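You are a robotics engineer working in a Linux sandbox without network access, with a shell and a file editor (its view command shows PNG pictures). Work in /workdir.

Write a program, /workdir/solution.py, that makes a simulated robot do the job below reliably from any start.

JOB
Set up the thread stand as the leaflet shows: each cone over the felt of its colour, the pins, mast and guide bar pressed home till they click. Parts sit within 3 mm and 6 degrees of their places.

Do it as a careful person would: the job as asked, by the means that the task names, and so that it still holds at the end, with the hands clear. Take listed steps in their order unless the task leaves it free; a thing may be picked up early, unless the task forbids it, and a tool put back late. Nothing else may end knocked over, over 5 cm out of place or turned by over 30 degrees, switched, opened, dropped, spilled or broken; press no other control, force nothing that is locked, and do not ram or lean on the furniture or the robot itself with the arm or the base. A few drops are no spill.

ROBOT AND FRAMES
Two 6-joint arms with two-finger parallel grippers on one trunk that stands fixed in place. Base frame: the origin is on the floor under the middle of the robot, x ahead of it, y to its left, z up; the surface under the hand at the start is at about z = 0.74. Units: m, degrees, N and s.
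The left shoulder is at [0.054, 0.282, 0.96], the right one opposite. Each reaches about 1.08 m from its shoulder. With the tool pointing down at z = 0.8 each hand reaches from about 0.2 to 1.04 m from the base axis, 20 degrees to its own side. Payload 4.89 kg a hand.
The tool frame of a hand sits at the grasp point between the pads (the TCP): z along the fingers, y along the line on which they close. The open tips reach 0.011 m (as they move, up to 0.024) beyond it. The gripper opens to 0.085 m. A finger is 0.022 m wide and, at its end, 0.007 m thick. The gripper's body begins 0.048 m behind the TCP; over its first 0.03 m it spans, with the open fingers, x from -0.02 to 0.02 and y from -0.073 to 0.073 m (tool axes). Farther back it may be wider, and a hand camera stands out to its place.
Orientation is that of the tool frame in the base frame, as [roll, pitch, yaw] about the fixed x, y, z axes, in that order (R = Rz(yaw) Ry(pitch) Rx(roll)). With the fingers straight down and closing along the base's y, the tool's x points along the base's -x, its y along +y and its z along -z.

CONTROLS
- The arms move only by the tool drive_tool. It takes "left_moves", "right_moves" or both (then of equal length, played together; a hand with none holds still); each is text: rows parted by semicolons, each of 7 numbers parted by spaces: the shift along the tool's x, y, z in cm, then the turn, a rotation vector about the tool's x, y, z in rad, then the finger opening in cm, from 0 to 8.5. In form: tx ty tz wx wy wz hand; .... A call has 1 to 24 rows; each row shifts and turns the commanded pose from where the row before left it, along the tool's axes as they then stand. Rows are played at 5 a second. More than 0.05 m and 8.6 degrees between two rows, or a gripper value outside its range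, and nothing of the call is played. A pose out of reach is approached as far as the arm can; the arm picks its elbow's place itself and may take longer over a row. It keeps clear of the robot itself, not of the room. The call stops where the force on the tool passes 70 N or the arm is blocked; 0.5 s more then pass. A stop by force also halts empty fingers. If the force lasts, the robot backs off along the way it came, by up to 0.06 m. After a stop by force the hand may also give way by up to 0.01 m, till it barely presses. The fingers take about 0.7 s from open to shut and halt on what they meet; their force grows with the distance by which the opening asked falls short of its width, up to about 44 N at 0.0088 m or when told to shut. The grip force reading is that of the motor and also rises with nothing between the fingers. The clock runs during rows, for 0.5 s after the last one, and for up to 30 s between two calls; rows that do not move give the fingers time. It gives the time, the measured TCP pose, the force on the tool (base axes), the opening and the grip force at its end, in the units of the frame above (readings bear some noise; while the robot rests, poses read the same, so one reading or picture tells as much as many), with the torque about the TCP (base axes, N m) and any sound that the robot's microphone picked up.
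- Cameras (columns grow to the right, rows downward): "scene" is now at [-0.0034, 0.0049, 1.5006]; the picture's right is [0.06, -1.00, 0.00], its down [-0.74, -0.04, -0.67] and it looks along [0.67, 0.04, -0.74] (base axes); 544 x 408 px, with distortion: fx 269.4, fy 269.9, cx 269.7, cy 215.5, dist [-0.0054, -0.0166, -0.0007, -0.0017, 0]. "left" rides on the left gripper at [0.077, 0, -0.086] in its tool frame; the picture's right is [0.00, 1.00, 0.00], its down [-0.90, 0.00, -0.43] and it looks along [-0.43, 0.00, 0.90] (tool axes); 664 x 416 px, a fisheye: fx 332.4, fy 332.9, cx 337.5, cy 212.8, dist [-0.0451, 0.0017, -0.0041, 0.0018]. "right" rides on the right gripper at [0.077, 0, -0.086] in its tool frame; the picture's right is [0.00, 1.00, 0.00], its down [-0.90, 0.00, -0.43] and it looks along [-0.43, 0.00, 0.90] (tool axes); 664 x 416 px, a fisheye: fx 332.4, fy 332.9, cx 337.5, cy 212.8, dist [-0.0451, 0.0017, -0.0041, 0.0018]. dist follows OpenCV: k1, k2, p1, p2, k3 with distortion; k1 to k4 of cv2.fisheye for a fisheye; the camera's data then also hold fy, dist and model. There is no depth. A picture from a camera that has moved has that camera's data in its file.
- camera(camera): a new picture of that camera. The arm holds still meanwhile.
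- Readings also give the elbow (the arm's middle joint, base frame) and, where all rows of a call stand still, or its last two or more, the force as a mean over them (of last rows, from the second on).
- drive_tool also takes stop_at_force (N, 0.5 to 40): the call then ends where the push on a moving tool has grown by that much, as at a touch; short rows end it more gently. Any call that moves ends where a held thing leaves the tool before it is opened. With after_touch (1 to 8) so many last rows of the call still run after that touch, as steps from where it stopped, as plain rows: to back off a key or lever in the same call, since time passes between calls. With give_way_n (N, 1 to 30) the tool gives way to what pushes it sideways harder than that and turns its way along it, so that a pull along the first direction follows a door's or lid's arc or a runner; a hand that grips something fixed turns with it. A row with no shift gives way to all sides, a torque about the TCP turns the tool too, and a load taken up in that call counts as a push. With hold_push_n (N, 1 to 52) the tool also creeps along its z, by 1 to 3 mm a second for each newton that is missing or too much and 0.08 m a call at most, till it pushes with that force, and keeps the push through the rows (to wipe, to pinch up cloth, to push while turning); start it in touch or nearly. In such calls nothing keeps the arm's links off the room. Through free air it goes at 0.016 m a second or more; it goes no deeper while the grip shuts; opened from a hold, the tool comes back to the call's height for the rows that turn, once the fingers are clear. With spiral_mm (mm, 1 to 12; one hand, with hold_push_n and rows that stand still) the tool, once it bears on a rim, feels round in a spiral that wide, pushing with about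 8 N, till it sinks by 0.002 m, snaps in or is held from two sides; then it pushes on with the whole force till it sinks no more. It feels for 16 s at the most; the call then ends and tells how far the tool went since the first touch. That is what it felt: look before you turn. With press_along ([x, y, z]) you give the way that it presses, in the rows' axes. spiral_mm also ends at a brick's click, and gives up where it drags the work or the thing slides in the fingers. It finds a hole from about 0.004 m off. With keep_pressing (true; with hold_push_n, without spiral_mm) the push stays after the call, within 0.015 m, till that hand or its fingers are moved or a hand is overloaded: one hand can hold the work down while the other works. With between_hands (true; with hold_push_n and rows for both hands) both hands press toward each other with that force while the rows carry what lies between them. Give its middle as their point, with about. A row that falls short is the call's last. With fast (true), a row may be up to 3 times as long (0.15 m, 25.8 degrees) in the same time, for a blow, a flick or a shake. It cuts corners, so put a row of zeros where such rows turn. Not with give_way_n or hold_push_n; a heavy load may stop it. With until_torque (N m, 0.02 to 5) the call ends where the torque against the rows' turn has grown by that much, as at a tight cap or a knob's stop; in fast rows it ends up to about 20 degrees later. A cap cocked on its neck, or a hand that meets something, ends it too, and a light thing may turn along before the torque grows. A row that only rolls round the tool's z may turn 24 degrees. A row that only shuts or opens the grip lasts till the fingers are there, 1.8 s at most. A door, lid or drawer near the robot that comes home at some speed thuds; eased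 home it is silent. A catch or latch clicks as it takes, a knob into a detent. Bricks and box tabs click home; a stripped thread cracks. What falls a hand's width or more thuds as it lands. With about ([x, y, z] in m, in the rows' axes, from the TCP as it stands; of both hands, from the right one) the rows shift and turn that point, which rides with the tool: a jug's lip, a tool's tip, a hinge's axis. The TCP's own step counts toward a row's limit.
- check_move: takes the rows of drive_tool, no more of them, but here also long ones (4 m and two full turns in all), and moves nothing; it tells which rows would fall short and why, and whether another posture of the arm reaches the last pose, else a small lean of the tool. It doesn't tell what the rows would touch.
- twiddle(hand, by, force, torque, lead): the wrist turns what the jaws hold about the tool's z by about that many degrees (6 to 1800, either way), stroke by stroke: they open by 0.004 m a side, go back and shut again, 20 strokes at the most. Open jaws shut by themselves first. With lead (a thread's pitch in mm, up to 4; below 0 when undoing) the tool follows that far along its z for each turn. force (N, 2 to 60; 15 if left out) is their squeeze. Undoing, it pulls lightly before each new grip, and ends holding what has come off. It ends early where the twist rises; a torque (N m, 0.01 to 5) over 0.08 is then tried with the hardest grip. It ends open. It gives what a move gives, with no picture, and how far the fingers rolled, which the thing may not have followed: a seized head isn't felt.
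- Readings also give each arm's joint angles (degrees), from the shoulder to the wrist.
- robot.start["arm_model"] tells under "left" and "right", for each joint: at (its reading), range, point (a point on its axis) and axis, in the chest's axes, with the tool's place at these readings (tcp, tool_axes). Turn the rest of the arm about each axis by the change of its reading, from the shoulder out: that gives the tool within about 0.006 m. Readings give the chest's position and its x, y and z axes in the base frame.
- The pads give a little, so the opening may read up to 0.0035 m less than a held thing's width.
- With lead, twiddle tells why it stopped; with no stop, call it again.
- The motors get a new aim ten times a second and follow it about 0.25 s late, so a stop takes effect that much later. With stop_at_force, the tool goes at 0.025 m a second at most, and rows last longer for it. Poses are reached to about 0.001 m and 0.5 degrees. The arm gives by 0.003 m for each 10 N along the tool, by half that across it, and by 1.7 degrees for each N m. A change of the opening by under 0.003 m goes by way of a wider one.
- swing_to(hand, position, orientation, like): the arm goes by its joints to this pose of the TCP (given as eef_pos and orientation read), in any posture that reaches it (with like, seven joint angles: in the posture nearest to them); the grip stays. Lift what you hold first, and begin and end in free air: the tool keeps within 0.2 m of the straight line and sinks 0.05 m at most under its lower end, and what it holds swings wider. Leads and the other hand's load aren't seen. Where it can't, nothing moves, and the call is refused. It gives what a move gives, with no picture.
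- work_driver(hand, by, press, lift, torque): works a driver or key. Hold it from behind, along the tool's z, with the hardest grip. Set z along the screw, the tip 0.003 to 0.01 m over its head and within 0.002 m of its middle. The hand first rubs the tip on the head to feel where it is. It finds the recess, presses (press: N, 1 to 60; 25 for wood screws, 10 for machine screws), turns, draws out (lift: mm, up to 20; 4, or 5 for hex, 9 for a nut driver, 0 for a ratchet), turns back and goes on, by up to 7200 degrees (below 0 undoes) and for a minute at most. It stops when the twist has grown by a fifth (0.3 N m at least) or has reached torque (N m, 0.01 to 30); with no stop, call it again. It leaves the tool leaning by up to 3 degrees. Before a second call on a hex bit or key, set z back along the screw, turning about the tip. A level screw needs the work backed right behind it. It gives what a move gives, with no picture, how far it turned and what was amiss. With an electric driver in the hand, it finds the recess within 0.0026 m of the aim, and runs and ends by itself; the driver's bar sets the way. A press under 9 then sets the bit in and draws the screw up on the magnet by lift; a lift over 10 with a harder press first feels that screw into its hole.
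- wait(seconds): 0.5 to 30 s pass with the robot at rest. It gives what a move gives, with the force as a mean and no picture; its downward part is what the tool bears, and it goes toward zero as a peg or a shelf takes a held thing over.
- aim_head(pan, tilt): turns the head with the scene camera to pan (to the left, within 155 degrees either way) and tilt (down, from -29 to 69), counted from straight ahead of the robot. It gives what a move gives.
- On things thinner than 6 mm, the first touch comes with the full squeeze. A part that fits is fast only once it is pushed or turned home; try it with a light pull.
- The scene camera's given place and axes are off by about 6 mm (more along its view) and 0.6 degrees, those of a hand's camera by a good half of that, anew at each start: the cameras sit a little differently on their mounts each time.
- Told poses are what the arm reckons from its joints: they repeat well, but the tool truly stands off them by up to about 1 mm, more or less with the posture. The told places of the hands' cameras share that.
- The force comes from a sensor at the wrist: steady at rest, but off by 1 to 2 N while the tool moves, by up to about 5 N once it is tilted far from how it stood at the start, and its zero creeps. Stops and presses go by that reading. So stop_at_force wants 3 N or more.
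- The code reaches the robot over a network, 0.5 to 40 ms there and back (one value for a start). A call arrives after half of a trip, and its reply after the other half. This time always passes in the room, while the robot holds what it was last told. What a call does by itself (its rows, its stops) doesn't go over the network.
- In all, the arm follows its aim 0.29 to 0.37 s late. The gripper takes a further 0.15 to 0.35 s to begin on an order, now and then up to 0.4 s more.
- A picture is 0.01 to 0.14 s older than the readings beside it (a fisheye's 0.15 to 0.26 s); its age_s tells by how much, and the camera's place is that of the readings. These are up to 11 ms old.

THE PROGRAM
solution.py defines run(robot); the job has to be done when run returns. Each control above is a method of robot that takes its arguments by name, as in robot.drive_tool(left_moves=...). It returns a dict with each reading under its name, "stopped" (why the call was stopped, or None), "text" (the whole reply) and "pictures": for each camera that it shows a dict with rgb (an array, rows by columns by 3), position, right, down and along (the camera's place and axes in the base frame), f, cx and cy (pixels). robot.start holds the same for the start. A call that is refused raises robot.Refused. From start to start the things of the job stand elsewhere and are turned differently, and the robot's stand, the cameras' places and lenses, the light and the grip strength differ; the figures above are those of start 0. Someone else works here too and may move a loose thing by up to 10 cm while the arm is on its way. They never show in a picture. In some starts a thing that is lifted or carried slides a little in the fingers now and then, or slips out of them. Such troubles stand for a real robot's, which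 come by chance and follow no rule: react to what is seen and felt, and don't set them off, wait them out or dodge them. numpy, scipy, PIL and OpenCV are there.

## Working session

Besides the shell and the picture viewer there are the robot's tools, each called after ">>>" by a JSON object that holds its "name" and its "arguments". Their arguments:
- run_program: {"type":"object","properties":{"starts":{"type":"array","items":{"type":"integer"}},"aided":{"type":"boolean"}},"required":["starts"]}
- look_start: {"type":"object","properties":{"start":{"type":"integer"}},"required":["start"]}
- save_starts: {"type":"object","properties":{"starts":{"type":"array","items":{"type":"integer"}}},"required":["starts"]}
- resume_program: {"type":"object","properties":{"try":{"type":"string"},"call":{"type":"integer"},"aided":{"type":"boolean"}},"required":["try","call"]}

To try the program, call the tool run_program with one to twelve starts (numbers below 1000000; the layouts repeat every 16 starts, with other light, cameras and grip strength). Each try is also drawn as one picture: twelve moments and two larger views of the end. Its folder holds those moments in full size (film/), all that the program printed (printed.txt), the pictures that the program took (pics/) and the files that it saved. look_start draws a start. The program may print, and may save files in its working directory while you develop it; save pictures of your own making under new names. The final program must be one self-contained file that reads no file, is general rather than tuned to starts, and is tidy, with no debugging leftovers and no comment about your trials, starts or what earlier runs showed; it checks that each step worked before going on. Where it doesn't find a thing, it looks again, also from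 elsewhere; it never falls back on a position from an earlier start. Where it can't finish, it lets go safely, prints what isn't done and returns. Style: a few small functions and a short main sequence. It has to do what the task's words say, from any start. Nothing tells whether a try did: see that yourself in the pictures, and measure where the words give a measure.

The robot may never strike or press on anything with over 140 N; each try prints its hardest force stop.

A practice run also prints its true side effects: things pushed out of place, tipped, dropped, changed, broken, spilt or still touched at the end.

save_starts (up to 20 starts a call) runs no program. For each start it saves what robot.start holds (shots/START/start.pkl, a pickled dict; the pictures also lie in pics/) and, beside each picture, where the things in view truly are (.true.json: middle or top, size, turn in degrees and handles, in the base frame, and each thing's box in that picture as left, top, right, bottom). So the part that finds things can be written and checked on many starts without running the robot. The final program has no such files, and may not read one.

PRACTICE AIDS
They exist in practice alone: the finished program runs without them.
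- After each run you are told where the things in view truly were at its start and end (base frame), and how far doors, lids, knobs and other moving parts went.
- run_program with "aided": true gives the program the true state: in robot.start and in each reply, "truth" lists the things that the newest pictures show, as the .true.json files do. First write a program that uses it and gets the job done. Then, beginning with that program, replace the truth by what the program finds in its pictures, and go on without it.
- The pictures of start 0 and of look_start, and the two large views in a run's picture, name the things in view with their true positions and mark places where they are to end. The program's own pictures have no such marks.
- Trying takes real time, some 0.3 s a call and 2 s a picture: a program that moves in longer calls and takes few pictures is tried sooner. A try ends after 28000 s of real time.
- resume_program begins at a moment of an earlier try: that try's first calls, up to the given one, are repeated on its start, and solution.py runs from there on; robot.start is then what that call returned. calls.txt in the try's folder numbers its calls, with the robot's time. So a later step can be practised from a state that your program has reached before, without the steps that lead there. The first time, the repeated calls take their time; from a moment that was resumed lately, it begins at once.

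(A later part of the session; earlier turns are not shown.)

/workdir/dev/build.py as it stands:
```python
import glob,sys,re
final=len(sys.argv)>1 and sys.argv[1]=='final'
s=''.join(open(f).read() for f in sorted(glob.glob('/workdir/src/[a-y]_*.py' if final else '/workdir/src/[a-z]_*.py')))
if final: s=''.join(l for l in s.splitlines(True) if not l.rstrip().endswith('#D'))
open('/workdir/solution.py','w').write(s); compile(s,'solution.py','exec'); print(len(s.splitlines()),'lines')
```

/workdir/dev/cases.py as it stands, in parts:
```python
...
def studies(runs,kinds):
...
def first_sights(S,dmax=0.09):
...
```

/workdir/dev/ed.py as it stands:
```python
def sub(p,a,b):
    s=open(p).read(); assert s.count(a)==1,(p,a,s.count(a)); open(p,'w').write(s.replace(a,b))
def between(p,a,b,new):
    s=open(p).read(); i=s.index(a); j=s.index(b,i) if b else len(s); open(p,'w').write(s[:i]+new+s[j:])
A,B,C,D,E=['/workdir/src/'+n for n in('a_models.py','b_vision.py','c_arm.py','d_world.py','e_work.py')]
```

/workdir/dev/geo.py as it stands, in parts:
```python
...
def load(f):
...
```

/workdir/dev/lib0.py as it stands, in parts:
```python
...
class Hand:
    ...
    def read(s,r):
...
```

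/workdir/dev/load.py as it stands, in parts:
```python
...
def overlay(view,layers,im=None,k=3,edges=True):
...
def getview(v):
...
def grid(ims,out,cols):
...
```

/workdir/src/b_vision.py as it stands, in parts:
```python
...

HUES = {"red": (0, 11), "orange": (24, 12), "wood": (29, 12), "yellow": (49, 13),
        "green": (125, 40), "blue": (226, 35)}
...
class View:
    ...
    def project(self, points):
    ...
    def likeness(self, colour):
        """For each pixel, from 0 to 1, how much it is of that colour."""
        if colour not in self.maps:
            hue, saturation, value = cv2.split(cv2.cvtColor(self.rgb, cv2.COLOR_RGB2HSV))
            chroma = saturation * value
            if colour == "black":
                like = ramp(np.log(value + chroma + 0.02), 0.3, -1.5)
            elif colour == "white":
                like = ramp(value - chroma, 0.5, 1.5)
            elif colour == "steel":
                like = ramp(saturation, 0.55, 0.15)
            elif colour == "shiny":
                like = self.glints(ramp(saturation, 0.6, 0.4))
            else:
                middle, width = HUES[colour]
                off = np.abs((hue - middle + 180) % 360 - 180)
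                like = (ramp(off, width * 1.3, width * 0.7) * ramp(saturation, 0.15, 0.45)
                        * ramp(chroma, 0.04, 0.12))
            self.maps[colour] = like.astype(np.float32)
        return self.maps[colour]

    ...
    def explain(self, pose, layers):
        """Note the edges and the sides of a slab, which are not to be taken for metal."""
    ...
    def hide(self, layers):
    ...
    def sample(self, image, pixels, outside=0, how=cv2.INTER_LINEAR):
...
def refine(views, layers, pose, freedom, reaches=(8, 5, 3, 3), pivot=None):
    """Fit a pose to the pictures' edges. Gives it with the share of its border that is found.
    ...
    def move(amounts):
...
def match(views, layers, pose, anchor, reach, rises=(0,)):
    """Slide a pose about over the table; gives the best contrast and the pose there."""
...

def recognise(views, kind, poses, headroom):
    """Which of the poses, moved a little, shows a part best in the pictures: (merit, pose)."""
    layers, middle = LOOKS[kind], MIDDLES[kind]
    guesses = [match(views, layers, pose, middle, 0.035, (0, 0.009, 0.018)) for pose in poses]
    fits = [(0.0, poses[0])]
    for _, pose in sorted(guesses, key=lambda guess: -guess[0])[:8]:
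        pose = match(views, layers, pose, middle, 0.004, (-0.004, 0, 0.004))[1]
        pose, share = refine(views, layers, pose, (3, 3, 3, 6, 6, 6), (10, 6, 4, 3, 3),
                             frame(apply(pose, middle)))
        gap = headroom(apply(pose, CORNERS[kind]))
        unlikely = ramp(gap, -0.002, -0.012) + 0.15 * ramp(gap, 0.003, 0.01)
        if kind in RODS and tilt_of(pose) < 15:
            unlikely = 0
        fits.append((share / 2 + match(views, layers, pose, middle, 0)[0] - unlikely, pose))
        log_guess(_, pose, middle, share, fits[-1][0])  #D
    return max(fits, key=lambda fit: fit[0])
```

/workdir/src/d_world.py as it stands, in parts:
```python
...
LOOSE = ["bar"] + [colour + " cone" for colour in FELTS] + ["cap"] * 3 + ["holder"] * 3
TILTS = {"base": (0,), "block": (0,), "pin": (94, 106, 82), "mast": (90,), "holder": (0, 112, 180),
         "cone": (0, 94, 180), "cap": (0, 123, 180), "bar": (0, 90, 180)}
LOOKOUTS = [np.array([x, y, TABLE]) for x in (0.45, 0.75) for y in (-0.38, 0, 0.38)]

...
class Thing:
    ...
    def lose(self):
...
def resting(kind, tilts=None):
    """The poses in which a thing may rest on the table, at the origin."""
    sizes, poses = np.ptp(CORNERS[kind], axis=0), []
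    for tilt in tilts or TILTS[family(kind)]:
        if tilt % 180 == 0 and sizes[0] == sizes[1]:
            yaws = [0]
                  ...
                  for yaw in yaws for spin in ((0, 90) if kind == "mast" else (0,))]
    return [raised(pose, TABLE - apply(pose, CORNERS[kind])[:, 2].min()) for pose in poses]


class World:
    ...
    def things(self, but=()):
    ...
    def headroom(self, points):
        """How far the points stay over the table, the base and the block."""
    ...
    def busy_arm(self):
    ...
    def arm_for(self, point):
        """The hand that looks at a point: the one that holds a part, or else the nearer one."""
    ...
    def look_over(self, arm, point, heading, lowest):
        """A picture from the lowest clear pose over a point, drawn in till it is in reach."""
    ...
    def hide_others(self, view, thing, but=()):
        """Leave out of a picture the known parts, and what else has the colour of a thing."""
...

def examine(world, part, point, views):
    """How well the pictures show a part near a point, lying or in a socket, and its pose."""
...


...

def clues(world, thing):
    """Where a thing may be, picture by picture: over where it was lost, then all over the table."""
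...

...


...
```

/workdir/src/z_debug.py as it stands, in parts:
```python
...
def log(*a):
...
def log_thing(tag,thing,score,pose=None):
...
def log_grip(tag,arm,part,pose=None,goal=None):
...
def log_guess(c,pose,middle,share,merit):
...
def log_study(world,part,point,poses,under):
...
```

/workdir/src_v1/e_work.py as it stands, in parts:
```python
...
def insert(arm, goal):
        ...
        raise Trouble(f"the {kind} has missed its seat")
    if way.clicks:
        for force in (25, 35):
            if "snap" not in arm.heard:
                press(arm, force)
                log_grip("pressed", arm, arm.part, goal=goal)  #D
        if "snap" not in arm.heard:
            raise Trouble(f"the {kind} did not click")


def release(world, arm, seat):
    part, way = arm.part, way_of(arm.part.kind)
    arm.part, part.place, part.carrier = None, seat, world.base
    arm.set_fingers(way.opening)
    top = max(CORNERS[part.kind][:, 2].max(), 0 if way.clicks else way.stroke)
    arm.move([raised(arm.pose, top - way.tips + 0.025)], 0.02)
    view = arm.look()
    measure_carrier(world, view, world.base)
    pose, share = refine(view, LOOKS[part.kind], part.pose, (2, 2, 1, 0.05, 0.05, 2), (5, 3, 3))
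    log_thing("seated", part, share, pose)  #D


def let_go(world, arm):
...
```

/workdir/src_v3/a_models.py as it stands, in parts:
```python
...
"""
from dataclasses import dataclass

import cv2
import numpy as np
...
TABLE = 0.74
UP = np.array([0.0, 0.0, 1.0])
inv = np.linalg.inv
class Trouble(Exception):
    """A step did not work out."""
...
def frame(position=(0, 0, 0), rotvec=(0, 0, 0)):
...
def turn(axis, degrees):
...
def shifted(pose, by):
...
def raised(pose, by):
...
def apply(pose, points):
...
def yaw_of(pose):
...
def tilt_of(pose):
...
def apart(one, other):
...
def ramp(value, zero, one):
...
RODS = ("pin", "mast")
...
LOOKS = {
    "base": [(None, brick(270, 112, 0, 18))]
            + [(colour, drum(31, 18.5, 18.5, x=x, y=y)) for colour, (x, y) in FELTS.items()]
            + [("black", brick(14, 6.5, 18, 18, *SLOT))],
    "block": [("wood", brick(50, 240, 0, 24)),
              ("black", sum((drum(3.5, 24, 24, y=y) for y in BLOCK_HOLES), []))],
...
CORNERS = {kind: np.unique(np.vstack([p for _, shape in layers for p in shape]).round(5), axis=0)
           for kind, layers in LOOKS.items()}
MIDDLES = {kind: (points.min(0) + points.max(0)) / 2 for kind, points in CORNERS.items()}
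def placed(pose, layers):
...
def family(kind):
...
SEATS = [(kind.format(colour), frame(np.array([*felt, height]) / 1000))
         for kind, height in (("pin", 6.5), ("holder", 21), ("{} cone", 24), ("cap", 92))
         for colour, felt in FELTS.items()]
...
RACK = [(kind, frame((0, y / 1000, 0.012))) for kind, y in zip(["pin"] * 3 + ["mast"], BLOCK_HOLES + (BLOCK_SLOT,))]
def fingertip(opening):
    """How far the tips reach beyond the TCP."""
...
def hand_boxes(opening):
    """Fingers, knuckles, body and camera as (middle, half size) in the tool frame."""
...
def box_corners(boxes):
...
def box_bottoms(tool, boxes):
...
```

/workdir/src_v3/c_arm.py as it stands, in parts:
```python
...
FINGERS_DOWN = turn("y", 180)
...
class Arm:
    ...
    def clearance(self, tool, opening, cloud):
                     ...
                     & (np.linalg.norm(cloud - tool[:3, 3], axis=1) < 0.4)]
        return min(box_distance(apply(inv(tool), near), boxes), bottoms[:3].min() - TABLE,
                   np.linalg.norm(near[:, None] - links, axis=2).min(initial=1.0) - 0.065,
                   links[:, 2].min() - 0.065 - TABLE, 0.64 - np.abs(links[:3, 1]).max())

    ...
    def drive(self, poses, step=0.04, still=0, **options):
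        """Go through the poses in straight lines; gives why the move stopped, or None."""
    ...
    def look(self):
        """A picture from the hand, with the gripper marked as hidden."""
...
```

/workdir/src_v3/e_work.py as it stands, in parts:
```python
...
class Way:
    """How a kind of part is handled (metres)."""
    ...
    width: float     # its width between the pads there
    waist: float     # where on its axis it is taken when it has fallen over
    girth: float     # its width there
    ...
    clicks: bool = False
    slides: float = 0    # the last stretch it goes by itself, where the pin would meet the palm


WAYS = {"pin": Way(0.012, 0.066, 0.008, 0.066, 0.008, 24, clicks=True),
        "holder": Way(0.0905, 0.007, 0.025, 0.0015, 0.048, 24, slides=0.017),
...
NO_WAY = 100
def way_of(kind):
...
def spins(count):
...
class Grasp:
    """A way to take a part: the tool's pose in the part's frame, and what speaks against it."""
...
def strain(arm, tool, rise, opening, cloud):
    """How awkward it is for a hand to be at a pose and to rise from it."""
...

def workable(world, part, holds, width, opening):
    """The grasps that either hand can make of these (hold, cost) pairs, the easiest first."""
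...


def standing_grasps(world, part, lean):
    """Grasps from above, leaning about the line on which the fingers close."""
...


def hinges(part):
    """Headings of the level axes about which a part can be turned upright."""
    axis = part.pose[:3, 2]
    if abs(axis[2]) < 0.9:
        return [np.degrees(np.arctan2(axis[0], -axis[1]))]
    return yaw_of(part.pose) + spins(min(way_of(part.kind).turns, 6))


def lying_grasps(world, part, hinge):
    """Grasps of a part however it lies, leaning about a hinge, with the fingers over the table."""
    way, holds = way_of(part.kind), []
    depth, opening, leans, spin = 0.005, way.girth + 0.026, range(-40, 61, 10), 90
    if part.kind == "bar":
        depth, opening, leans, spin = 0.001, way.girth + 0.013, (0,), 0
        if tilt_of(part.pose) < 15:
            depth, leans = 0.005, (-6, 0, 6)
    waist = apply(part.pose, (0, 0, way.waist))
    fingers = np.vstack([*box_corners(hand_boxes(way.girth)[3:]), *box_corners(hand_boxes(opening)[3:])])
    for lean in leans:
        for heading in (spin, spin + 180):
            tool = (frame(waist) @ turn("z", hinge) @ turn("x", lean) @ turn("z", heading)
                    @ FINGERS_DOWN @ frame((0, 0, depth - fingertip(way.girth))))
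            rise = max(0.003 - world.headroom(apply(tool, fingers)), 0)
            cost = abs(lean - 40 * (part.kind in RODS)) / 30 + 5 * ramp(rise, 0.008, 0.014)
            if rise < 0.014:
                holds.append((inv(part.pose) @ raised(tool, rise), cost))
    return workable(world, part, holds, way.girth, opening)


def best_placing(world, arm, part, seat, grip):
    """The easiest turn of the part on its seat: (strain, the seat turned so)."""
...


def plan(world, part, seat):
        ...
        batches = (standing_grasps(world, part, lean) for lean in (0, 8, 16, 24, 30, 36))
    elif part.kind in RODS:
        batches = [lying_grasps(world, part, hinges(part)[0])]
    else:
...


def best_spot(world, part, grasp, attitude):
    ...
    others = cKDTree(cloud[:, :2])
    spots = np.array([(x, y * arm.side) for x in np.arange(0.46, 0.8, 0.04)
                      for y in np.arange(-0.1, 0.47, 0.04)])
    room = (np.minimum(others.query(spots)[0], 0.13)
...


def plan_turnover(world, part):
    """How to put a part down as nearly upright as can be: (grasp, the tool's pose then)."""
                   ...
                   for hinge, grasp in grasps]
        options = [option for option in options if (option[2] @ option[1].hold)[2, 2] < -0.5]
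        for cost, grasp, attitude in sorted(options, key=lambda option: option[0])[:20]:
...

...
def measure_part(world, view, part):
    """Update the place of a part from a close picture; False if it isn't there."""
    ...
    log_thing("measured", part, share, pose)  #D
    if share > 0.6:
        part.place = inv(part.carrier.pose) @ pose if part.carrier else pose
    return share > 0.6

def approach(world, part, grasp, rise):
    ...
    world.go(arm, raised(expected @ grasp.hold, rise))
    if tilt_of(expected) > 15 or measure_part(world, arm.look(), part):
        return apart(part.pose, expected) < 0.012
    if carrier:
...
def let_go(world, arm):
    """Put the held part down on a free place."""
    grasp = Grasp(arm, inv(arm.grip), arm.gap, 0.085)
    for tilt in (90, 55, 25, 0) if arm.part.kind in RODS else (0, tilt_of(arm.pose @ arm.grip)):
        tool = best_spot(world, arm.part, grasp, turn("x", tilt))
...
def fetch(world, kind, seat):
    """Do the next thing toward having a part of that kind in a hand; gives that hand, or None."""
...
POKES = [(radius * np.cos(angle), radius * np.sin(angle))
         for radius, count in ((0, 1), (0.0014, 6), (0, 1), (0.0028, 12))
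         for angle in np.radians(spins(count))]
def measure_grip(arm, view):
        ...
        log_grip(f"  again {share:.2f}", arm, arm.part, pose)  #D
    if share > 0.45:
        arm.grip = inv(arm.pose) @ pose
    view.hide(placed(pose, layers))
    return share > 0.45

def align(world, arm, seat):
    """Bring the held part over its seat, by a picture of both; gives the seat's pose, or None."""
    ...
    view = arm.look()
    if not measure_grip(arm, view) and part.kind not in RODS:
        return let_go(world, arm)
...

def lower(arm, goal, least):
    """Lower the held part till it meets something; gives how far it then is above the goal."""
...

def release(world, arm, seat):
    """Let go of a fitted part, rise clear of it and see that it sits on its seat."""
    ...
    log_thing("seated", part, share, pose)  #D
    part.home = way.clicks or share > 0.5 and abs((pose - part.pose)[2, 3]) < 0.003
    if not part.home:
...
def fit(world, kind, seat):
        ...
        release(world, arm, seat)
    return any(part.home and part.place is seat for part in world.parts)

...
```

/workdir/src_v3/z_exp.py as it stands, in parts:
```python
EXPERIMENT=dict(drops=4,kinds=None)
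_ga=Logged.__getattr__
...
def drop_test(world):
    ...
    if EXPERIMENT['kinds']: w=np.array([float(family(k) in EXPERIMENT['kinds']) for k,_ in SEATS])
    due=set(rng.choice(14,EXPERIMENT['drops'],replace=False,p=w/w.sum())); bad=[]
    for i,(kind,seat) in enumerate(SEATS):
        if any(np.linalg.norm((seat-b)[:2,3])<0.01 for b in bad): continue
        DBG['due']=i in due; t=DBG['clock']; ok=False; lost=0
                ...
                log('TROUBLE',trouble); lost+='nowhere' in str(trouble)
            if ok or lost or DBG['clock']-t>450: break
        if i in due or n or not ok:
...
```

```bash
cd /workdir && cat > /tmp/e5.py <<'EOF'
exec(open('/workdir/dev/ed.py').read())
# colours
between(B,'HUES = {','FAINT =','''HUES = {"red": (0, 11, 0.45), "orange": (24, 12, 0.7), "wood": (29, 12, 0.45),
        "yellow": (49, 13, 0.45), "green": (125, 40, 0.45), "blue": (226, 35, 0.45)}
''')
sub(B,'middle, width = HUES[colour]','middle, width, full = HUES[colour]')
sub(B,'ramp(saturation, 0.15, 0.45)\n','ramp(saturation, full - 0.3, full)\n')
between(B,'def recognise(',None,'''def rod_merit(views, kind, pose):
    """What a lying rod gains for being hard to see, less how much its looks go on past its ends."""
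    length = np.ptp(CORNERS[kind][:, 2])
    echoes = [match(views, LOOKS[kind], pose @ frame((0, 0, step)), MIDDLES[kind], 0.003)[0]
              for step in (-length, length)]
    return 0.2 - max(np.mean(echoes) - 0.1, 0)


def recognise(views, kind, poses, headroom):
    """Which of the poses, moved a little, shows a part best in the pictures: (merit, pose)."""
    layers, middle = LOOKS[kind], MIDDLES[kind]
    guesses = [match(views, layers, pose, middle, 0.035, (0, 0.009, 0.018)) for pose in poses]
    fits = [(0.0, poses[0])]
    for _, pose in sorted(guesses, key=lambda guess: -guess[0])[:8]:
        pose = match(views, layers, pose, middle, 0.004, (-0.004, 0, 0.004))[1]
        pose, share = refine(views, layers, pose, (3, 3, 3, 6, 6, 6), (10, 6, 4, 3, 3),
                             frame(apply(pose, middle)))
        gap = headroom(apply(pose, CORNERS[kind]))
        merit = share / 2 + match(views, layers, pose, middle, 0)[0]
        if kind not in RODS or tilt_of(pose) > 15:
            merit -= ramp(gap, -0.002, -0.012) + 0.15 * ramp(gap, 0.003, 0.01)
        if kind in RODS and tilt_of(pose) > 15:
            merit += rod_merit(views, kind, pose)
        fits.append((merit, pose))
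        log_guess(_, pose, middle, share, merit)  #D
    return max(fits, key=lambda fit: fit[0])
''')
sub(C,'0.64 - np.abs(links[:3, 1]).max())','''
                   max(0.56, abs(tool[1, 3]) + 0.03) - np.abs(links[:3, 1]).max())''')
sub(C,'- TABLE, \n','- TABLE,\n')
between(D,'TILTS = {','LOOKOUTS','''TILTS = {"base": (0,), "block": (0,), "pin": (94.5, 106, 80), "mast": (90.65,), "bar": (0, 90, 180),
         "holder": (0, 112, 180), "cone": (0, 94, 180), "cap": (0, 123, 180)}
''')
sub(D,'''    return [raised(pose, TABLE - apply(pose, CORNERS[kind])[:, 2].min()) for pose in poses]
''','''    return [on_table(kind, pose) for pose in poses]


def on_table(kind, pose):
    return raised(pose, TABLE - apply(pose, CORNERS[kind])[:, 2].min())


def hinge_of(pose):
    """The heading of the level axis about which a pose is tilted."""
    return np.degrees(np.arctan2(pose[0, 2], -pose[1, 2]))


def lying_flat(kind, pose):
    """The exact pose of a rod that lies on the bare table; None if it lies otherwise."""
    spin = 90 * (kind == "mast" and abs(pose[2, 0]) > 0.7)
    flat = turn("z", hinge_of(pose)) @ turn("x", TILTS[kind][0]) @ turn("z", spin)
    flat = on_table(kind, shifted(flat, apply(pose, MIDDLES[kind]) - apply(flat, MIDDLES[kind])))
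    ends = [(0, 0, 0), 2 * MIDDLES[kind]]
    return flat if np.abs(apply(pose, ends) - apply(flat, ends)).max() < 0.007 else None
''')
between(D,'def examine(','def clues(','''def sockets(world, kind, point):
    """The poses in which a part may sit on the base or in the block near a point."""
    poses = [carrier.pose @ place for carrier, places in ((world.base, SEATS), (world.block, RACK))
             for name, place in places if name == kind and carrier.known]
    return [pose for pose in poses if np.linalg.norm(pose[:2, 3] - point[:2]) < 0.08]


def foot_first(views, pose):
    """The mast's pose, end over end if the other end has the bigger collar."""
    collar = [(colour if number == 1 else None, shape)
              for number, (colour, shape) in enumerate(LOOKS["mast"][:2])]
    other = pose @ frame(2 * MIDDLES["mast"]) @ turn("x", 180)
    log("foot", [round(match(views, collar, end, (0, 0, 0.014), 0.003, (-0.003, 0, 0.003))[0], 2) for end in (pose, other)])  #D
    return max(pose, other, key=lambda end: match(views, collar, end, (0, 0, 0.014), 0.003,
                                                  (-0.003, 0, 0.003))[0])


def examine(world, part, point, views):
    """How well the pictures show a part near a point, and its pose."""
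    poses = [shifted(pose, (point - apply(pose, MIDDLES[part.kind])) * (1 - UP))
             for pose in resting(part.kind)] + sockets(world, part.kind, point)
    under = [other for other in world.things() if other.carrier and other.kind != part.kind
             and np.linalg.norm(other.pose[:2, 3] - point[:2]) < 0.02]
    for view in views:
        world.hide_others(view, part, but=under)
    merit, pose = recognise(views, part.kind, poses, world.headroom)
    log_thing(f"study tilt {tilt_of(pose):.0f}", part, merit, pose)  #D
    if tilt_of(pose) < 5:
        pose = frame(pose[:3, 3]) @ turn("z", yaw_of(pose))
    elif part.kind == "mast" and tilt_of(pose) > 60:
        pose = foot_first(views, pose)
    return merit, pose


def study(world, part, point):
    """Look at a point from three sides; gives how well the part shows there, and its pose."""
    arm = world.arm_for(point)
    arm.opening = 0.085
    tops = [apply(pose, CORNERS[part.kind])[:, 2].max() for pose in sockets(world, part.kind, point)]
    lowest = max([0.85] + tops) + 0.04
    views = [world.look_over(arm, point, heading, lowest) for heading in (-110, 0, 110)]
    log_study(world, part, point, None, None)  #D
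    return examine(world, part, point, views)


''')
# grasps
between(E,'    waist: float ','    girth:','''    waist: float     # where on its axis it is best taken when it has fallen over
''')
sub(E,'''    slides: float = 0    # the last stretch it goes by itself, where the pin would meet the palm
''','''    slides: float = 0    # the last stretch it goes by itself, where the pin would meet the palm
    shifts: tuple = (0,)    # other waists, along its length
''')
between(E,'WAYS = {','NO_WAY','''WAYS = {"pin": Way(0.012, 0.066, 0.008, 0.04, 0.008, 24, True, shifts=(0, 0.025, 0.05)),
        "holder": Way(0.0905, 0.007, 0.025, 0.0015, 0.048, 24, slides=0.017),
        "cone": Way(0.0875, 0.032, 0.045, 0.045, 0.044, 24),
        "cap": Way(0.0195, 0.0045, 0.017, 0.0015, 0.032, 24),
        "mast": Way(0.012, 0.105, 0.012, 0.1, 0.012, 2, True, shifts=(0, 0.025, -0.03, -0.06)),
        "bar": Way(0.0115, 0.003, 0.018, 0.008, 0.016, 2, True, shifts=(0, -0.045, 0.045, -0.09, 0.09))}
''')
between(E,'def workable(','def standing_grasps','''def finger_room(world, tool, *openings):
    """How far the fingers stay over the table, the base and the block."""
    corners = np.vstack([box_corners(hand_boxes(opening)[3:]) for opening in openings])
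    return world.headroom(apply(tool, corners.reshape(-1, 3)))


def workable(world, part, holds, width, opening):
    """The grasps that either hand can make of these (hold, cost) pairs, the easiest first."""
    cloud = world.cloud(but=[part])
    grasps = [Grasp(arm, hold, width, opening,
                    cost + strain(arm, part.pose @ hold, 0.06, opening, cloud))
              for hold, cost in holds if finger_room(world, part.pose @ hold, opening) > 0
              for arm in world.arms]
    return sorted((grasp for grasp in grasps if grasp.cost < NO_WAY), key=lambda grasp: grasp.cost)


''')
between(E,'def hinges(','def best_placing','''def hinges(part):
    """Headings of the level axes about which a part can be turned upright."""
    if abs(part.pose[2, 2]) < 0.9:
        return [hinge_of(part.pose)]
    return yaw_of(part.pose) + spins(min(way_of(part.kind).turns, 6))


def lying_grasps(world, part, hinge, tips=(0,)):
    """Grasps of a part however it lies, closing along its hinge (a bar: across it)."""
    way, holds = way_of(part.kind), []
    depth, opening, lengthwise, leans = 0.005, way.girth + 0.026, UP, range(-40, 61, 10)
    if part.kind == "bar":
        depth = 0.005 if tilt_of(part.pose) < 15 else 0.001
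        opening, lengthwise, leans = way.girth + 0.014, np.eye(3)[0], range(-30, 31, 15)
        hinge += 90
    for shift, lean, tip, heading in product(way.shifts, leans, tips, (90, 270)):
        waist = apply(part.pose, UP * way.waist + lengthwise * shift)
        tool = (frame(waist) @ turn("z", hinge) @ turn("x", lean) @ turn("y", tip)
                @ turn("z", heading) @ FINGERS_DOWN @ frame((0, 0, depth - fingertip(way.girth))))
        rise = max(0.003 - finger_room(world, tool, way.girth, opening), 0)
        cost = (abs(lean - 30 * (part.kind in RODS)) / 30 + abs(tip) / 4 + 30 * abs(shift)
                + 5 * ramp(rise, 0.007, 0.013))
        if rise < 0.013:
            holds.append((inv(part.pose) @ raised(tool, rise), cost))
    return workable(world, part, holds, way.girth, opening)


''')
sub(A,'from dataclasses import dataclass\n','from dataclasses import dataclass\nfrom itertools import product\n')
sub(E,'''    elif part.kind in RODS:
        batches = [lying_grasps(world, part, hinges(part)[0])]''','''    elif part.kind in RODS and lying_flat(part.kind, part.pose) is not None:
        part.place = lying_flat(part.kind, part.pose)
        batches = [lying_grasps(world, part, hinge_of(part.pose))]''')
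sub(E,'np.arange(0.46, 0.8, 0.04)','np.arange(0.54, 0.83, 0.04)')
sub(E,'np.arange(-0.1, 0.47, 0.04)','np.arange(-0.1, 0.39, 0.04)')
between(E,'def plan_turnover(','        options = [option for','''def turned(part, hinge, tilt):
    """A part's attitude with the hinge along x, turned toward upright till it has that tilt."""
    by = tilt - tilt_of(part.pose)
    return turn("x", by if part.kind in RODS else min(by, 0)) @ turn("z", -hinge) @ part.pose


def plan_turnover(world, part):
    """How to put a part down as nearly upright as can be: (grasp, the tool's pose then)."""
    tilt = tilt_of(part.pose)  #D
    grasps = [(hinge, grasp) for hinge in hinges(part)
              for grasp in lying_grasps(world, part, hinge, (0, -7, 7))]
    shorts = (0,) if part.kind in RODS else (38,) if part.kind == "bar" else (0, 10, 20, 30)
    for rest in TILTS[family(part.kind)]:
        options = [(grasp.cost + short / 5, grasp, turned(part, hinge, rest + short))
                   for short in shorts for hinge, grasp in grasps]
''')
sub(E,'''    if share > 0.6:
        part.place = inv(part.carrier.pose) @ pose if part.carrier else pose
    return share > 0.6''','''    if share > 0.45:
        part.place = inv(part.carrier.pose) @ pose if part.carrier else pose
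    return share > 0.45''')
sub(E,'''    if tilt_of(expected) > 15 or measure_part(world, arm.look(), part):
''','''    just_studied = part.last is not None and not carrier
    if tilt_of(expected) > 15 or measure_part(world, arm.look(), part) or just_studied:
''')
sub(E,'for tilt in (90, 55, 25, 0) if','for tilt in (92, 75, 55, 25, 0) if')
between(E,'POKES = ','def align(','''POKES = sorted(((0.0015 * (i + j % 2 / 2), 0.0013 * j) for i in range(-4, 4) for j in range(-2, 3)),
               key=lambda poke: np.hypot(poke[0] / 1.3, poke[1]))[:31]
BESIDE = (0, 0.005)


def measure_grip(arm, view):
    """Update how the held part sits in the fingers; False if it can't be made out."""
    layers, held, rod = LOOKS[arm.part.kind], arm.pose @ arm.grip, arm.part.kind in RODS
    pivot = arm.pose @ frame((0, 0, 0.012))
    pose, share = refine([view], layers, held, (1.5, 0.7, 0.5, 0.1, 0.4, 0.3), (6, 3, 3), pivot)
    log_grip(f"in hand {share:.2f}", arm, arm.part, pose)  #D
    if not rod and (share < 0.78 or apart(pose, held) > 0.003):
        slid = [raised(pivot @ turn("y", swing) @ inv(pivot) @ held, -slide)
                for swing in (0, -8, 8) for slide in np.arange(0, 0.025, 0.004)]
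        fits = [refine([view], layers, start, (1.2, 0.7, 2, 0.3, 3, 0.3), (6, 3, 3), pivot)
                for start in slid]
        pose, share = max([(pose, share + 0.02)] + fits, key=lambda fit: fit[1])
        log_grip(f"  again {share:.2f}", arm, arm.part, pose)  #D
    if share > (0.65 if rod else 0.45):
        arm.grip = inv(arm.pose) @ pose
    view.hide(placed(arm.pose @ arm.grip, layers))
    return rod or share > 0.45


''')
sub(E,'if not measure_grip(arm, view) and part.kind not in RODS:','if not measure_grip(arm, view):')
between(E,'def lower(','def release(','''def touch_down(arm, goal, poke, highest, lowest):
    """Lower the held part, a little off its seat, till it meets something; gives its height."""
    home = goal @ inv(arm.grip)
    start = shifted(home, np.array([*poke, highest]) @ [np.cross(UP, home[:3, 1]), home[:3, 1], UP])
    arm.move([raised(arm.aim, max((start - arm.aim)[2, 3], 0)), start], 0.015)
    arm.drive([raised(arm.aim, lowest - highest)], 0.005, stop_at_force=4)
    log_grip("lowered", arm, arm.part, goal=goal)  #D
    return (arm.pose - home)[2, 3]


def insert(arm, goal):
    """Lower the part onto its seat, feeling for the hole if need be; False if it won't go in.

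    A part that clicks sinks only a little by itself, so the rim's height is felt first.
    """
    way = way_of(arm.part.kind)
    rim, arm.heard = way.stroke, ""
    if way.clicks:
        rim = touch_down(arm, goal, BESIDE, rim + 0.02, -0.008)
    for poke in POKES:
        height = touch_down(arm, goal, poke, rim + 0.006, way.slides or rim - way.stroke - 0.008)
        if height < rim - (0.003 if way.clicks else 0.008):
            return True
        rim = max(rim - 0.0005, height)
    arm.move([raised(arm.pose, 0.02)], 0.01)
    return False


def press_home(arm):
    """Press the held part down till it clicks, or till the fingers slide on it."""
    start = arm.pose
    for force in (25, 35, 35):
        if "snap" not in arm.heard and apart(arm.pose, start) < 0.02:
            arm.drive([], still=8, hold_push_n=force, press_along=list(-arm.pose[2, :3]))
            log("pressed", arm.part.kind, arm.force, ((arm.pose - start)[:3, 3] * 1000).round(1), arm.heard)  #D


''')
between(E,'    part.home = way.clicks or','    return any(part.home','''    if way.clicks:
        part.home = "snap" in arm.heard
        part.place = seat if part.home else raised(seat, way.stroke / 2)
    elif share > 0.45 and abs((pose - part.pose)[2, 3]) < 0.003:
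        part.home = True
    else:
        part.lose()


def fit(world, kind, seat):
    """Go on with one step of the leaflet from wherever it stands; True once it is done."""
    arm = world.busy_arm() or fetch(world, kind, seat)
    goal = align(world, arm, seat) if arm else None
    if goal is not None:
        if not insert(arm, goal):
            let_go(world, arm)
            raise Trouble(f"the {kind} did not go in")
        if way_of(kind).clicks:
            press_home(arm)
        release(world, arm, seat)
''')
EOF
python3 /tmp/e5.py && python3 dev/build.py && cat dev/tt.py dev/pl.py && (timeout 500 python3 dev/t.py 009 17,18,22,23,25 mast true > /tmp/a.txt 2>&1 & timeout 500 python3 dev/t.py 009 19,20 pin false 3 > /tmp/b.txt 2>&1; wait); cat /tmp/a.txt /tmp/b.txt
```

```text
1604 lines
exec(open('/workdir/dev/load.py').read())
w=true_world(2); part=w.parts[0]; t=time.time()
print(plan_turnover(w,part)[1][:3,3],time.time()-t)
w=true_world(0); rng=np.random.default_rng(0)
for kind,tilts in (('pin',(94,)),('mast',(90,)),('holder',(112,180)),('red cone',(94,180)),('cap',(123,180)),('bar',(90,180))):
    seat=next(s for k,s in SEATS if k==kind)
    part=next(p for p in w.parts if p.kind==kind); old=(part.place,part.carrier)
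    for tilt in tilts:
        for k in range(2):
            R=resting(kind,(tilt,)); part.carrier=None; part.place=shifted(R[rng.integers(len(R))],(0.55,-0.22,0)); t=time.time()
            try: plan(w,part,seat) or plan_turnover(w,part)
            except Trouble as e: print(kind,tilt,e)
            print(f'      {time.time()-t:.1f}s')
    part.place,part.carrier=old
import os; os.environ['OMP_NUM_THREADS']=os.environ['OPENBLAS_NUM_THREADS']='1'
exec(open('/workdir/dev/load.py').read())
cv2.setNumThreads(1)
import multiprocessing as mp
def one(st):
    global log
    L=[]; log=lambda *a:L.append(a)
    w=true_world(st); out=[f'{st}: base {w.base.pose[:2,3].round(2)} {yaw_of(w.base.pose):.0f}']
    for kind,seat in steps():
        part=next((p for p in w.parts if p.kind==kind and not p.home and p.known),None)
        if part is None: out.append(f'{kind}:?'); continue
        g=plan(w,part,seat)
        if g is None: out.append(f'NOWAY {kind} {part.pose[:2,3].round(3)} {yaw_of(part.pose):.0f}')
        else:
            c=float(L[-1][0].split('cost ')[1].split()[0])
            if c>3 or kind=='bar': out.append(f'{kind} c{c} l{180-tilt_of(g.hold):.0f} {part.pose[:2,3].round(2)} {yaw_of(part.pose):.0f}')
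        part.place,part.carrier,part.home=seat,w.base,True
    return ' | '.join(out)
if __name__=='__main__':
    with mp.Pool(2) as p:
        for r in p.map(one,range(16),1): print(r)
foot [np.float64(0.45), np.float64(0.14)]
17 384 mast merit 0.96 tilt 92 [0.611 0.202 0.746] err [-0.7  2.5 -0.4] T 91 13s
foot [np.float64(0.5), np.float64(0.17)]
18 580 mast merit 0.88 tilt 93 [0.696 0.093 0.775] err [-0.5 -1.7  3.9] T 93 12s
foot [np.float64(0.5), np.float64(0.2)]
22 351 mast merit 0.94 tilt 101 [0.796 0.255 0.761] err [2.2 0.7 3. ] T 100 13s
foot [np.float64(0.26), np.float64(0.16)]
23 409 mast merit 0.67 tilt 90 [0.763 0.047 0.751] err [13.1  3.6 -3.2] T 84 13s
foot [np.float64(0.32), np.float64(0.36)]
25 433 mast merit 0.86 tilt 90 [0.679 0.043 0.748] err [-2.4  1.4  2. ] T 91 14s
19 125 pin merit 0.42 tilt 77 [0.359 0.271 0.761] 7s
19 159 pin merit 0.25 tilt 87 [0.872 0.248 0.783] 5s
19 196 pin merit 0.30 tilt 95 [ 0.486 -0.083  0.749] 8s
19 230 pin merit 0.00 tilt 94 [0.808 0.305 0.748] 7s
19 261 pin merit 0.37 tilt 107 [ 0.353 -0.194  0.785] 7s
19 309 pin merit 0.58 tilt 78 [0.781 0.097 0.776] 7s
20 67 pin merit 0.28 tilt 0 [0.762 0.204 0.804] 5s
20 100 pin merit 0.27 tilt 0 [0.823 0.192 0.805] 6s
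20 181 pin merit 0.21 tilt 94 [ 0.727 -0.317  0.748] 7s
20 213 pin merit 0.73 tilt 93 [1.049 0.051 0.749] 6s
20 260 pin merit 0.80 tilt 95 [1.045 0.012 0.751] 6s
20 295 pin merit 0.60 tilt 82 [0.414 0.    0.759] 8s
```

```bash
cd /workdir && cat > dev/t5.py <<'EOF'
exec(open('/workdir/dev/load.py').read()); exec(open('/workdir/dev/cases.py').read())
FLIP=frame((0,0,0.161))@turn('x',180)
S=first_sights(studies([f'009_start{s}' for s in (17,18,22,25)],['mast']))
for s,(run,n,pose) in zip(S,pickle.load(open('/tmp/masts.pkl','rb'))):
    vs=[getview(v) for v in s['views']]
    for p in (pose,pose@FLIP):
        line=apply(raised(p,0.004),np.outer(np.arange(0.005,0.025,0.0005),UP)); out=[]
        for v in vs:
            px=v.project(line); I=v.sample(v.rgb.mean(2),px).ravel()
            out.append(None if v.sample(v.hidden,px,1).any() else round(float(0.5*ramp(I/np.percentile(I,60),0.75,0.25).sum()),1))
        print(run,out)
ims=[]
for n in (213,260,295):
    s=[s for s in studies(['009_start20'],['pin']) if s['n']==n][0]; w=s['world']; v=getview(s['views'][1])
    ims.append(overlay(v,w.leaflet.layers(),k=1)[:,100:560])
grid(ims,'o.png',3)
EOF
python3 dev/t5.py
```

```text
009_start17 [5.3, 6.9, 5.8]
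009_start17 [3.4, None, None]
009_start18 [6.7, 6.2, 7.2]
009_start18 [4.1, 4.9, None]
009_start22 [6.5, 5.7, 6.2]
009_start22 [4.8, 4.2, 3.8]
009_start25 [7.1, 7.5, 6.9]
009_start25 [2.9, 3.7, 3.5]
```

View /workdir/o.png

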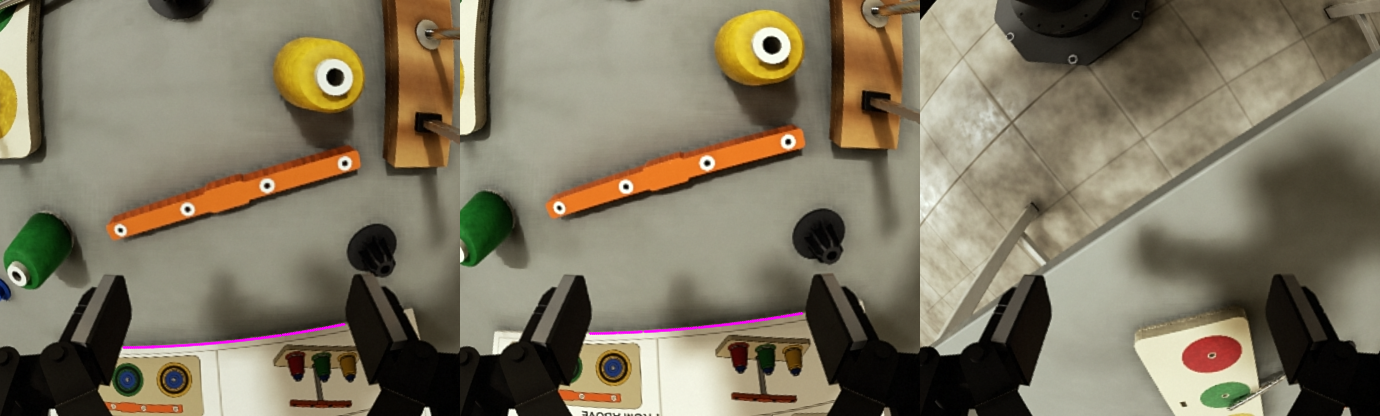

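```bash
cd /workdir && cat > /tmp/e6.py <<'EOF'
exec(open('/workdir/dev/ed.py').read())
between(D,'def foot_first(','def examine(','''def foot_first(views, pose):
    """The mast's pose, end over end if the other end has the thicker collar."""
    def collar(end):
        line = apply(raised(end, 0.004), np.outer(np.linspace(0.005, 0.025, 41), UP))
        widths = []
        for view in views:
            pixels = view.project(line)
            level = view.sample(view.rgb.mean(2), pixels)
            if not view.sample(view.hidden, pixels, 1).any():
                widths.append(ramp(level / np.percentile(level, 60), 0.75, 0.25).sum() / 2)
        log("collar", np.round(widths, 1))  #D
        return np.mean(widths or [5.2])

    return max(pose, pose @ frame(2 * MIDDLES["mast"]) @ turn("x", 180), key=collar)


''')
between(D,'''        for slab in (self.base, self.block):
            if colour == "shiny"''','def main_colour','''        if thing.kind in RODS:
            view.hide(placed(self.leaflet.pose @ frame((-0.012, 0, 0)), LOOKS["leaflet"]))
            for slab in filter(lambda slab: slab.known, (self.base, self.block)):
                layers = LOOKS[slab.kind]
                pose = refine([view], layers, slab.pose, (3, 3, 0.5, 0.05, 0.05, 1), (5, 3))[0]
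                view.explain(pose, layers)


''')
EOF
python3 /tmp/e6.py && python3 dev/build.py && (timeout 500 python3 dev/t.py 009 17,18,22,23,25 mast true > /tmp/a.txt 2>&1 & (timeout 500 python3 dev/t.py 009 20 pin false 3 | tail -3; python3 dev/tt.py) > /tmp/b.txt 2>&1; wait); cat /tmp/a.txt /tmp/b.txt | cut -c1-140; python3 dev/pl.py
```

```text
1611 lines
collar [5.3 7.  5.8]
collar [3.4]
17 384 mast merit 0.96 tilt 92 [0.611 0.202 0.746] err [-0.7  2.5 -0.4] T 91 14s
collar [6.6 6.2 7.2]
collar [4.1 4.9]
18 580 mast merit 0.88 tilt 93 [0.696 0.093 0.775] err [-0.5 -1.7  3.9] T 93 13s
collar [6.6 5.8 6.3]
collar [4.8 4.2 3.8]
22 351 mast merit 0.94 tilt 101 [0.796 0.255 0.761] err [2.2 0.7 3. ] T 100 10s
collar [1.4 4.  4.8]
collar []
23 409 mast merit 0.67 tilt 90 [0.763 0.047 0.751] err [13.1  3.6 -3.2] T 84 13s
collar [7.1 7.5 6.9]
collar [2.8 3.7 3.5]
25 433 mast merit 0.86 tilt 90 [0.679 0.043 0.748] err [-2.4  1.4  2. ] T 91 12s
20 213 pin merit 0.00 tilt 94 [1.048 0.033 0.748] 4s
20 260 pin merit 0.00 tilt 94 [1.049 0.051 0.748] 4s
20 295 pin merit 0.60 tilt 82 [0.414 0.    0.759] 6s
turnover bar: left cost 10.0 tilt 0->0 leans 7 7 rolls -82 -80 [0.6177 0.38   0.7699]
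[0.6177 0.38   0.7699] 0.8639891147613525
plan pin: left cost 1.8 lean 65 roll 88
      1.5s
plan pin: left cost 4.0 lean 74 roll 2
      1.4s
plan mast: right cost 2.5 lean 61 roll -57
      0.8s
plan mast: right cost 0.3 lean 61 roll 2
      0.4s
turnover holder: right cost 4.0 tilt 112->10 leans 60 42 rolls -1 8 [ 0.5667 -0.22    0.7639]
      1.1s
turnover holder: right cost 4.5 tilt 112->10 leans 60 42 rolls 56 8 [ 0.5667 -0.22    0.7639]
      1.2s
turnover holder: left cost 0.4 tilt 180->112 leans 10 58 rolls -14 -4 [0.5679 0.18   0.7722]
      3.2s
turnover holder: left cost 0.4 tilt 180->112 leans 10 58 rolls -14 -4 [0.5679 0.18   0.7722]
      3.1s
turnover red cone: right cost 1.7 tilt 94->0 leans 40 54 rolls 49 7 [ 0.5666 -0.22    0.7957]
      0.5s
turnover red cone: right cost 1.9 tilt 94->0 leans 40 54 rolls 68 7 [ 0.5666 -0.22    0.7957]
      0.6s
turnover red cone: right cost 1.2 tilt 180->94 leans 30 56 rolls -26 -3 [ 0.5428 -0.34    0.7732]
      2.7s
turnover red cone: right cost 1.2 tilt 180->94 leans 30 56 rolls -26 -3 [ 0.5428 -0.34    0.7732]
      2.7s
turnover cap: right cost 6.1 tilt 123->20 leans 60 43 rolls 14 -2 [ 0.565  -0.3     0.7654]
      0.9s
turnover cap: right cost 7.4 tilt 123->30 leans 40 53 rolls -3 -1 [ 0.5972 -0.3     0.7637]
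      0.6s
turnover cap: left cost 0.1 tilt 180->123 leans 0 57 rolls -13 -14 [ 0.5598 -0.06    0.7651]
      3.2s
turnover cap: left cost 0.1 tilt 180->123 leans 0 57 rolls -13 -14 [ 0.5598 -0.06    0.7651]
      3.1s
turnover bar: right cost 7.9 tilt 90->38 leans 0 52 rolls -42 -87 [ 0.5985 -0.22    0.7684]
      1.3s
turnover bar: left cost 7.7 tilt 90->38 leans 0 52 rolls -9 -28 [0.5308 0.196  0.7684]
      1.0s
turnover bar: right cost 7.7 tilt 180->128 leans 0 52 rolls 8 -87 [ 0.5986 -0.22    0.7684]
      1.9s
turnover bar: right cost 7.8 tilt 180->128 leans 0 52 rolls -27 -87 [ 0.5986 -0.22    0.7684]
      2.5s
0: base [0.7  0.06] -89 | bar c1.9 l0 [0.83 0.02] -119
1: base [0.65 0.09] -156 | yellow cone c4.3 l16 [ 0.95 -0.05] 36 | cap c7.1 l30 [ 1.04 -0.19] -74 | bar c3.4 l8 [0.93 0.12] -147
2: base [0.59 0.03] -3 | NOWAY bar [0.948 0.169] -105
3: base [0.73 0.01] -86 | bar c2.2 l0 [ 0.61 -0.07] 82
4: base [ 0.66 -0.08] -18 | holder c5.2 l8 [0.97 0.18] 175 | bar c1.7 l0 [0.88 0.07] -87
5: base [0.46 0.03] -96 | bar c1.8 l0 [0.72 0.32] 158
6: base [0.68 0.13] -87 | bar c2.2 l0 [0.81 0.07] 80
7: base [0.56 0.02] -29 | holder c9.2 l30 [1.04 0.22] 154 | bar c1.7 l0 [0.8  0.06] 86
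8: base [0.75 0.08] -89 | bar c3.9 l8 [0.89 0.04] 91
9: base [ 0.67 -0.14] -5 | holder c4.4 l8 [0.77 0.28] 158 | bar c1.8 l0 [ 0.88 -0.12] -92
10: base [0.65 0.06] -84 | bar c1.8 l0 [0.82 0.05] 48
11: base [ 0.72 -0.05] -90 | bar c6.5 l16 [ 0.93 -0.08] 87
12: base [0.73 0.09] -0 | holder c6.2 l16 [1.02 0.32] -103 | holder c6.1 l16 [0.93 0.04] 174 | red cone c4.2 l16 [ 0.93 -0.05] 37 | bar c1.2 l0 [ 0.73 -0.06] 165
13: base [0.64 0.03] -95 | bar c2.0 l0 [ 0.75 -0.05] 81
14: base [ 0.75 -0.  ] -89 | bar c3.9 l8 [0.87 0.02] 76
15: base [0.49 0.14] -23 | bar c1.6 l0 [0.71 0.1 ] -75
```

```bash
cd /workdir && cat > /tmp/e7.py <<'EOF'
exec(open('/workdir/dev/ed.py').read())
sub(E,'''                + 5 * ramp(rise, 0.007, 0.013))
        if rise < 0.013:
''','''                + 5 * ramp(rise, 0.008, 0.014))
        under = waist[2] - box_bottoms(tool, hand_boxes(way.girth)[3:]).min()
        if rise < (under - 0.0015 if part.kind in RODS else 0.014):
''')
Z='/workdir/src/z_exp.py'
sub(Z,"EXPERIMENT=dict(drops=4,kinds=None)","EXPERIMENT=dict(drops=3,kinds=('pin','mast','bar'))")
sub(Z,"; bad=[]\n","; bad=[]\n    if EXPERIMENT['kinds']==('pin','mast','bar'): due={int(rng.integers(3)),12,13}\n")
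sub(Z,"DBG['clock']-t>450","DBG['clock']-t>600")
EOF
python3 /tmp/e7.py && python3 dev/build.py && python3 dev/tt.py | head -8
```

```text
1613 lines
turnover bar: left cost 10.0 tilt 0->0 leans 7 7 rolls -82 -80 [0.6177 0.38   0.7699]
[0.6177 0.38   0.7699] 0.7797863483428955
plan pin: left cost 1.8 lean 65 roll 88
      1.6s
plan pin: left cost 4.0 lean 74 roll 2
      1.7s
plan mast: right cost 2.5 lean 61 roll -57
      0.6s
```

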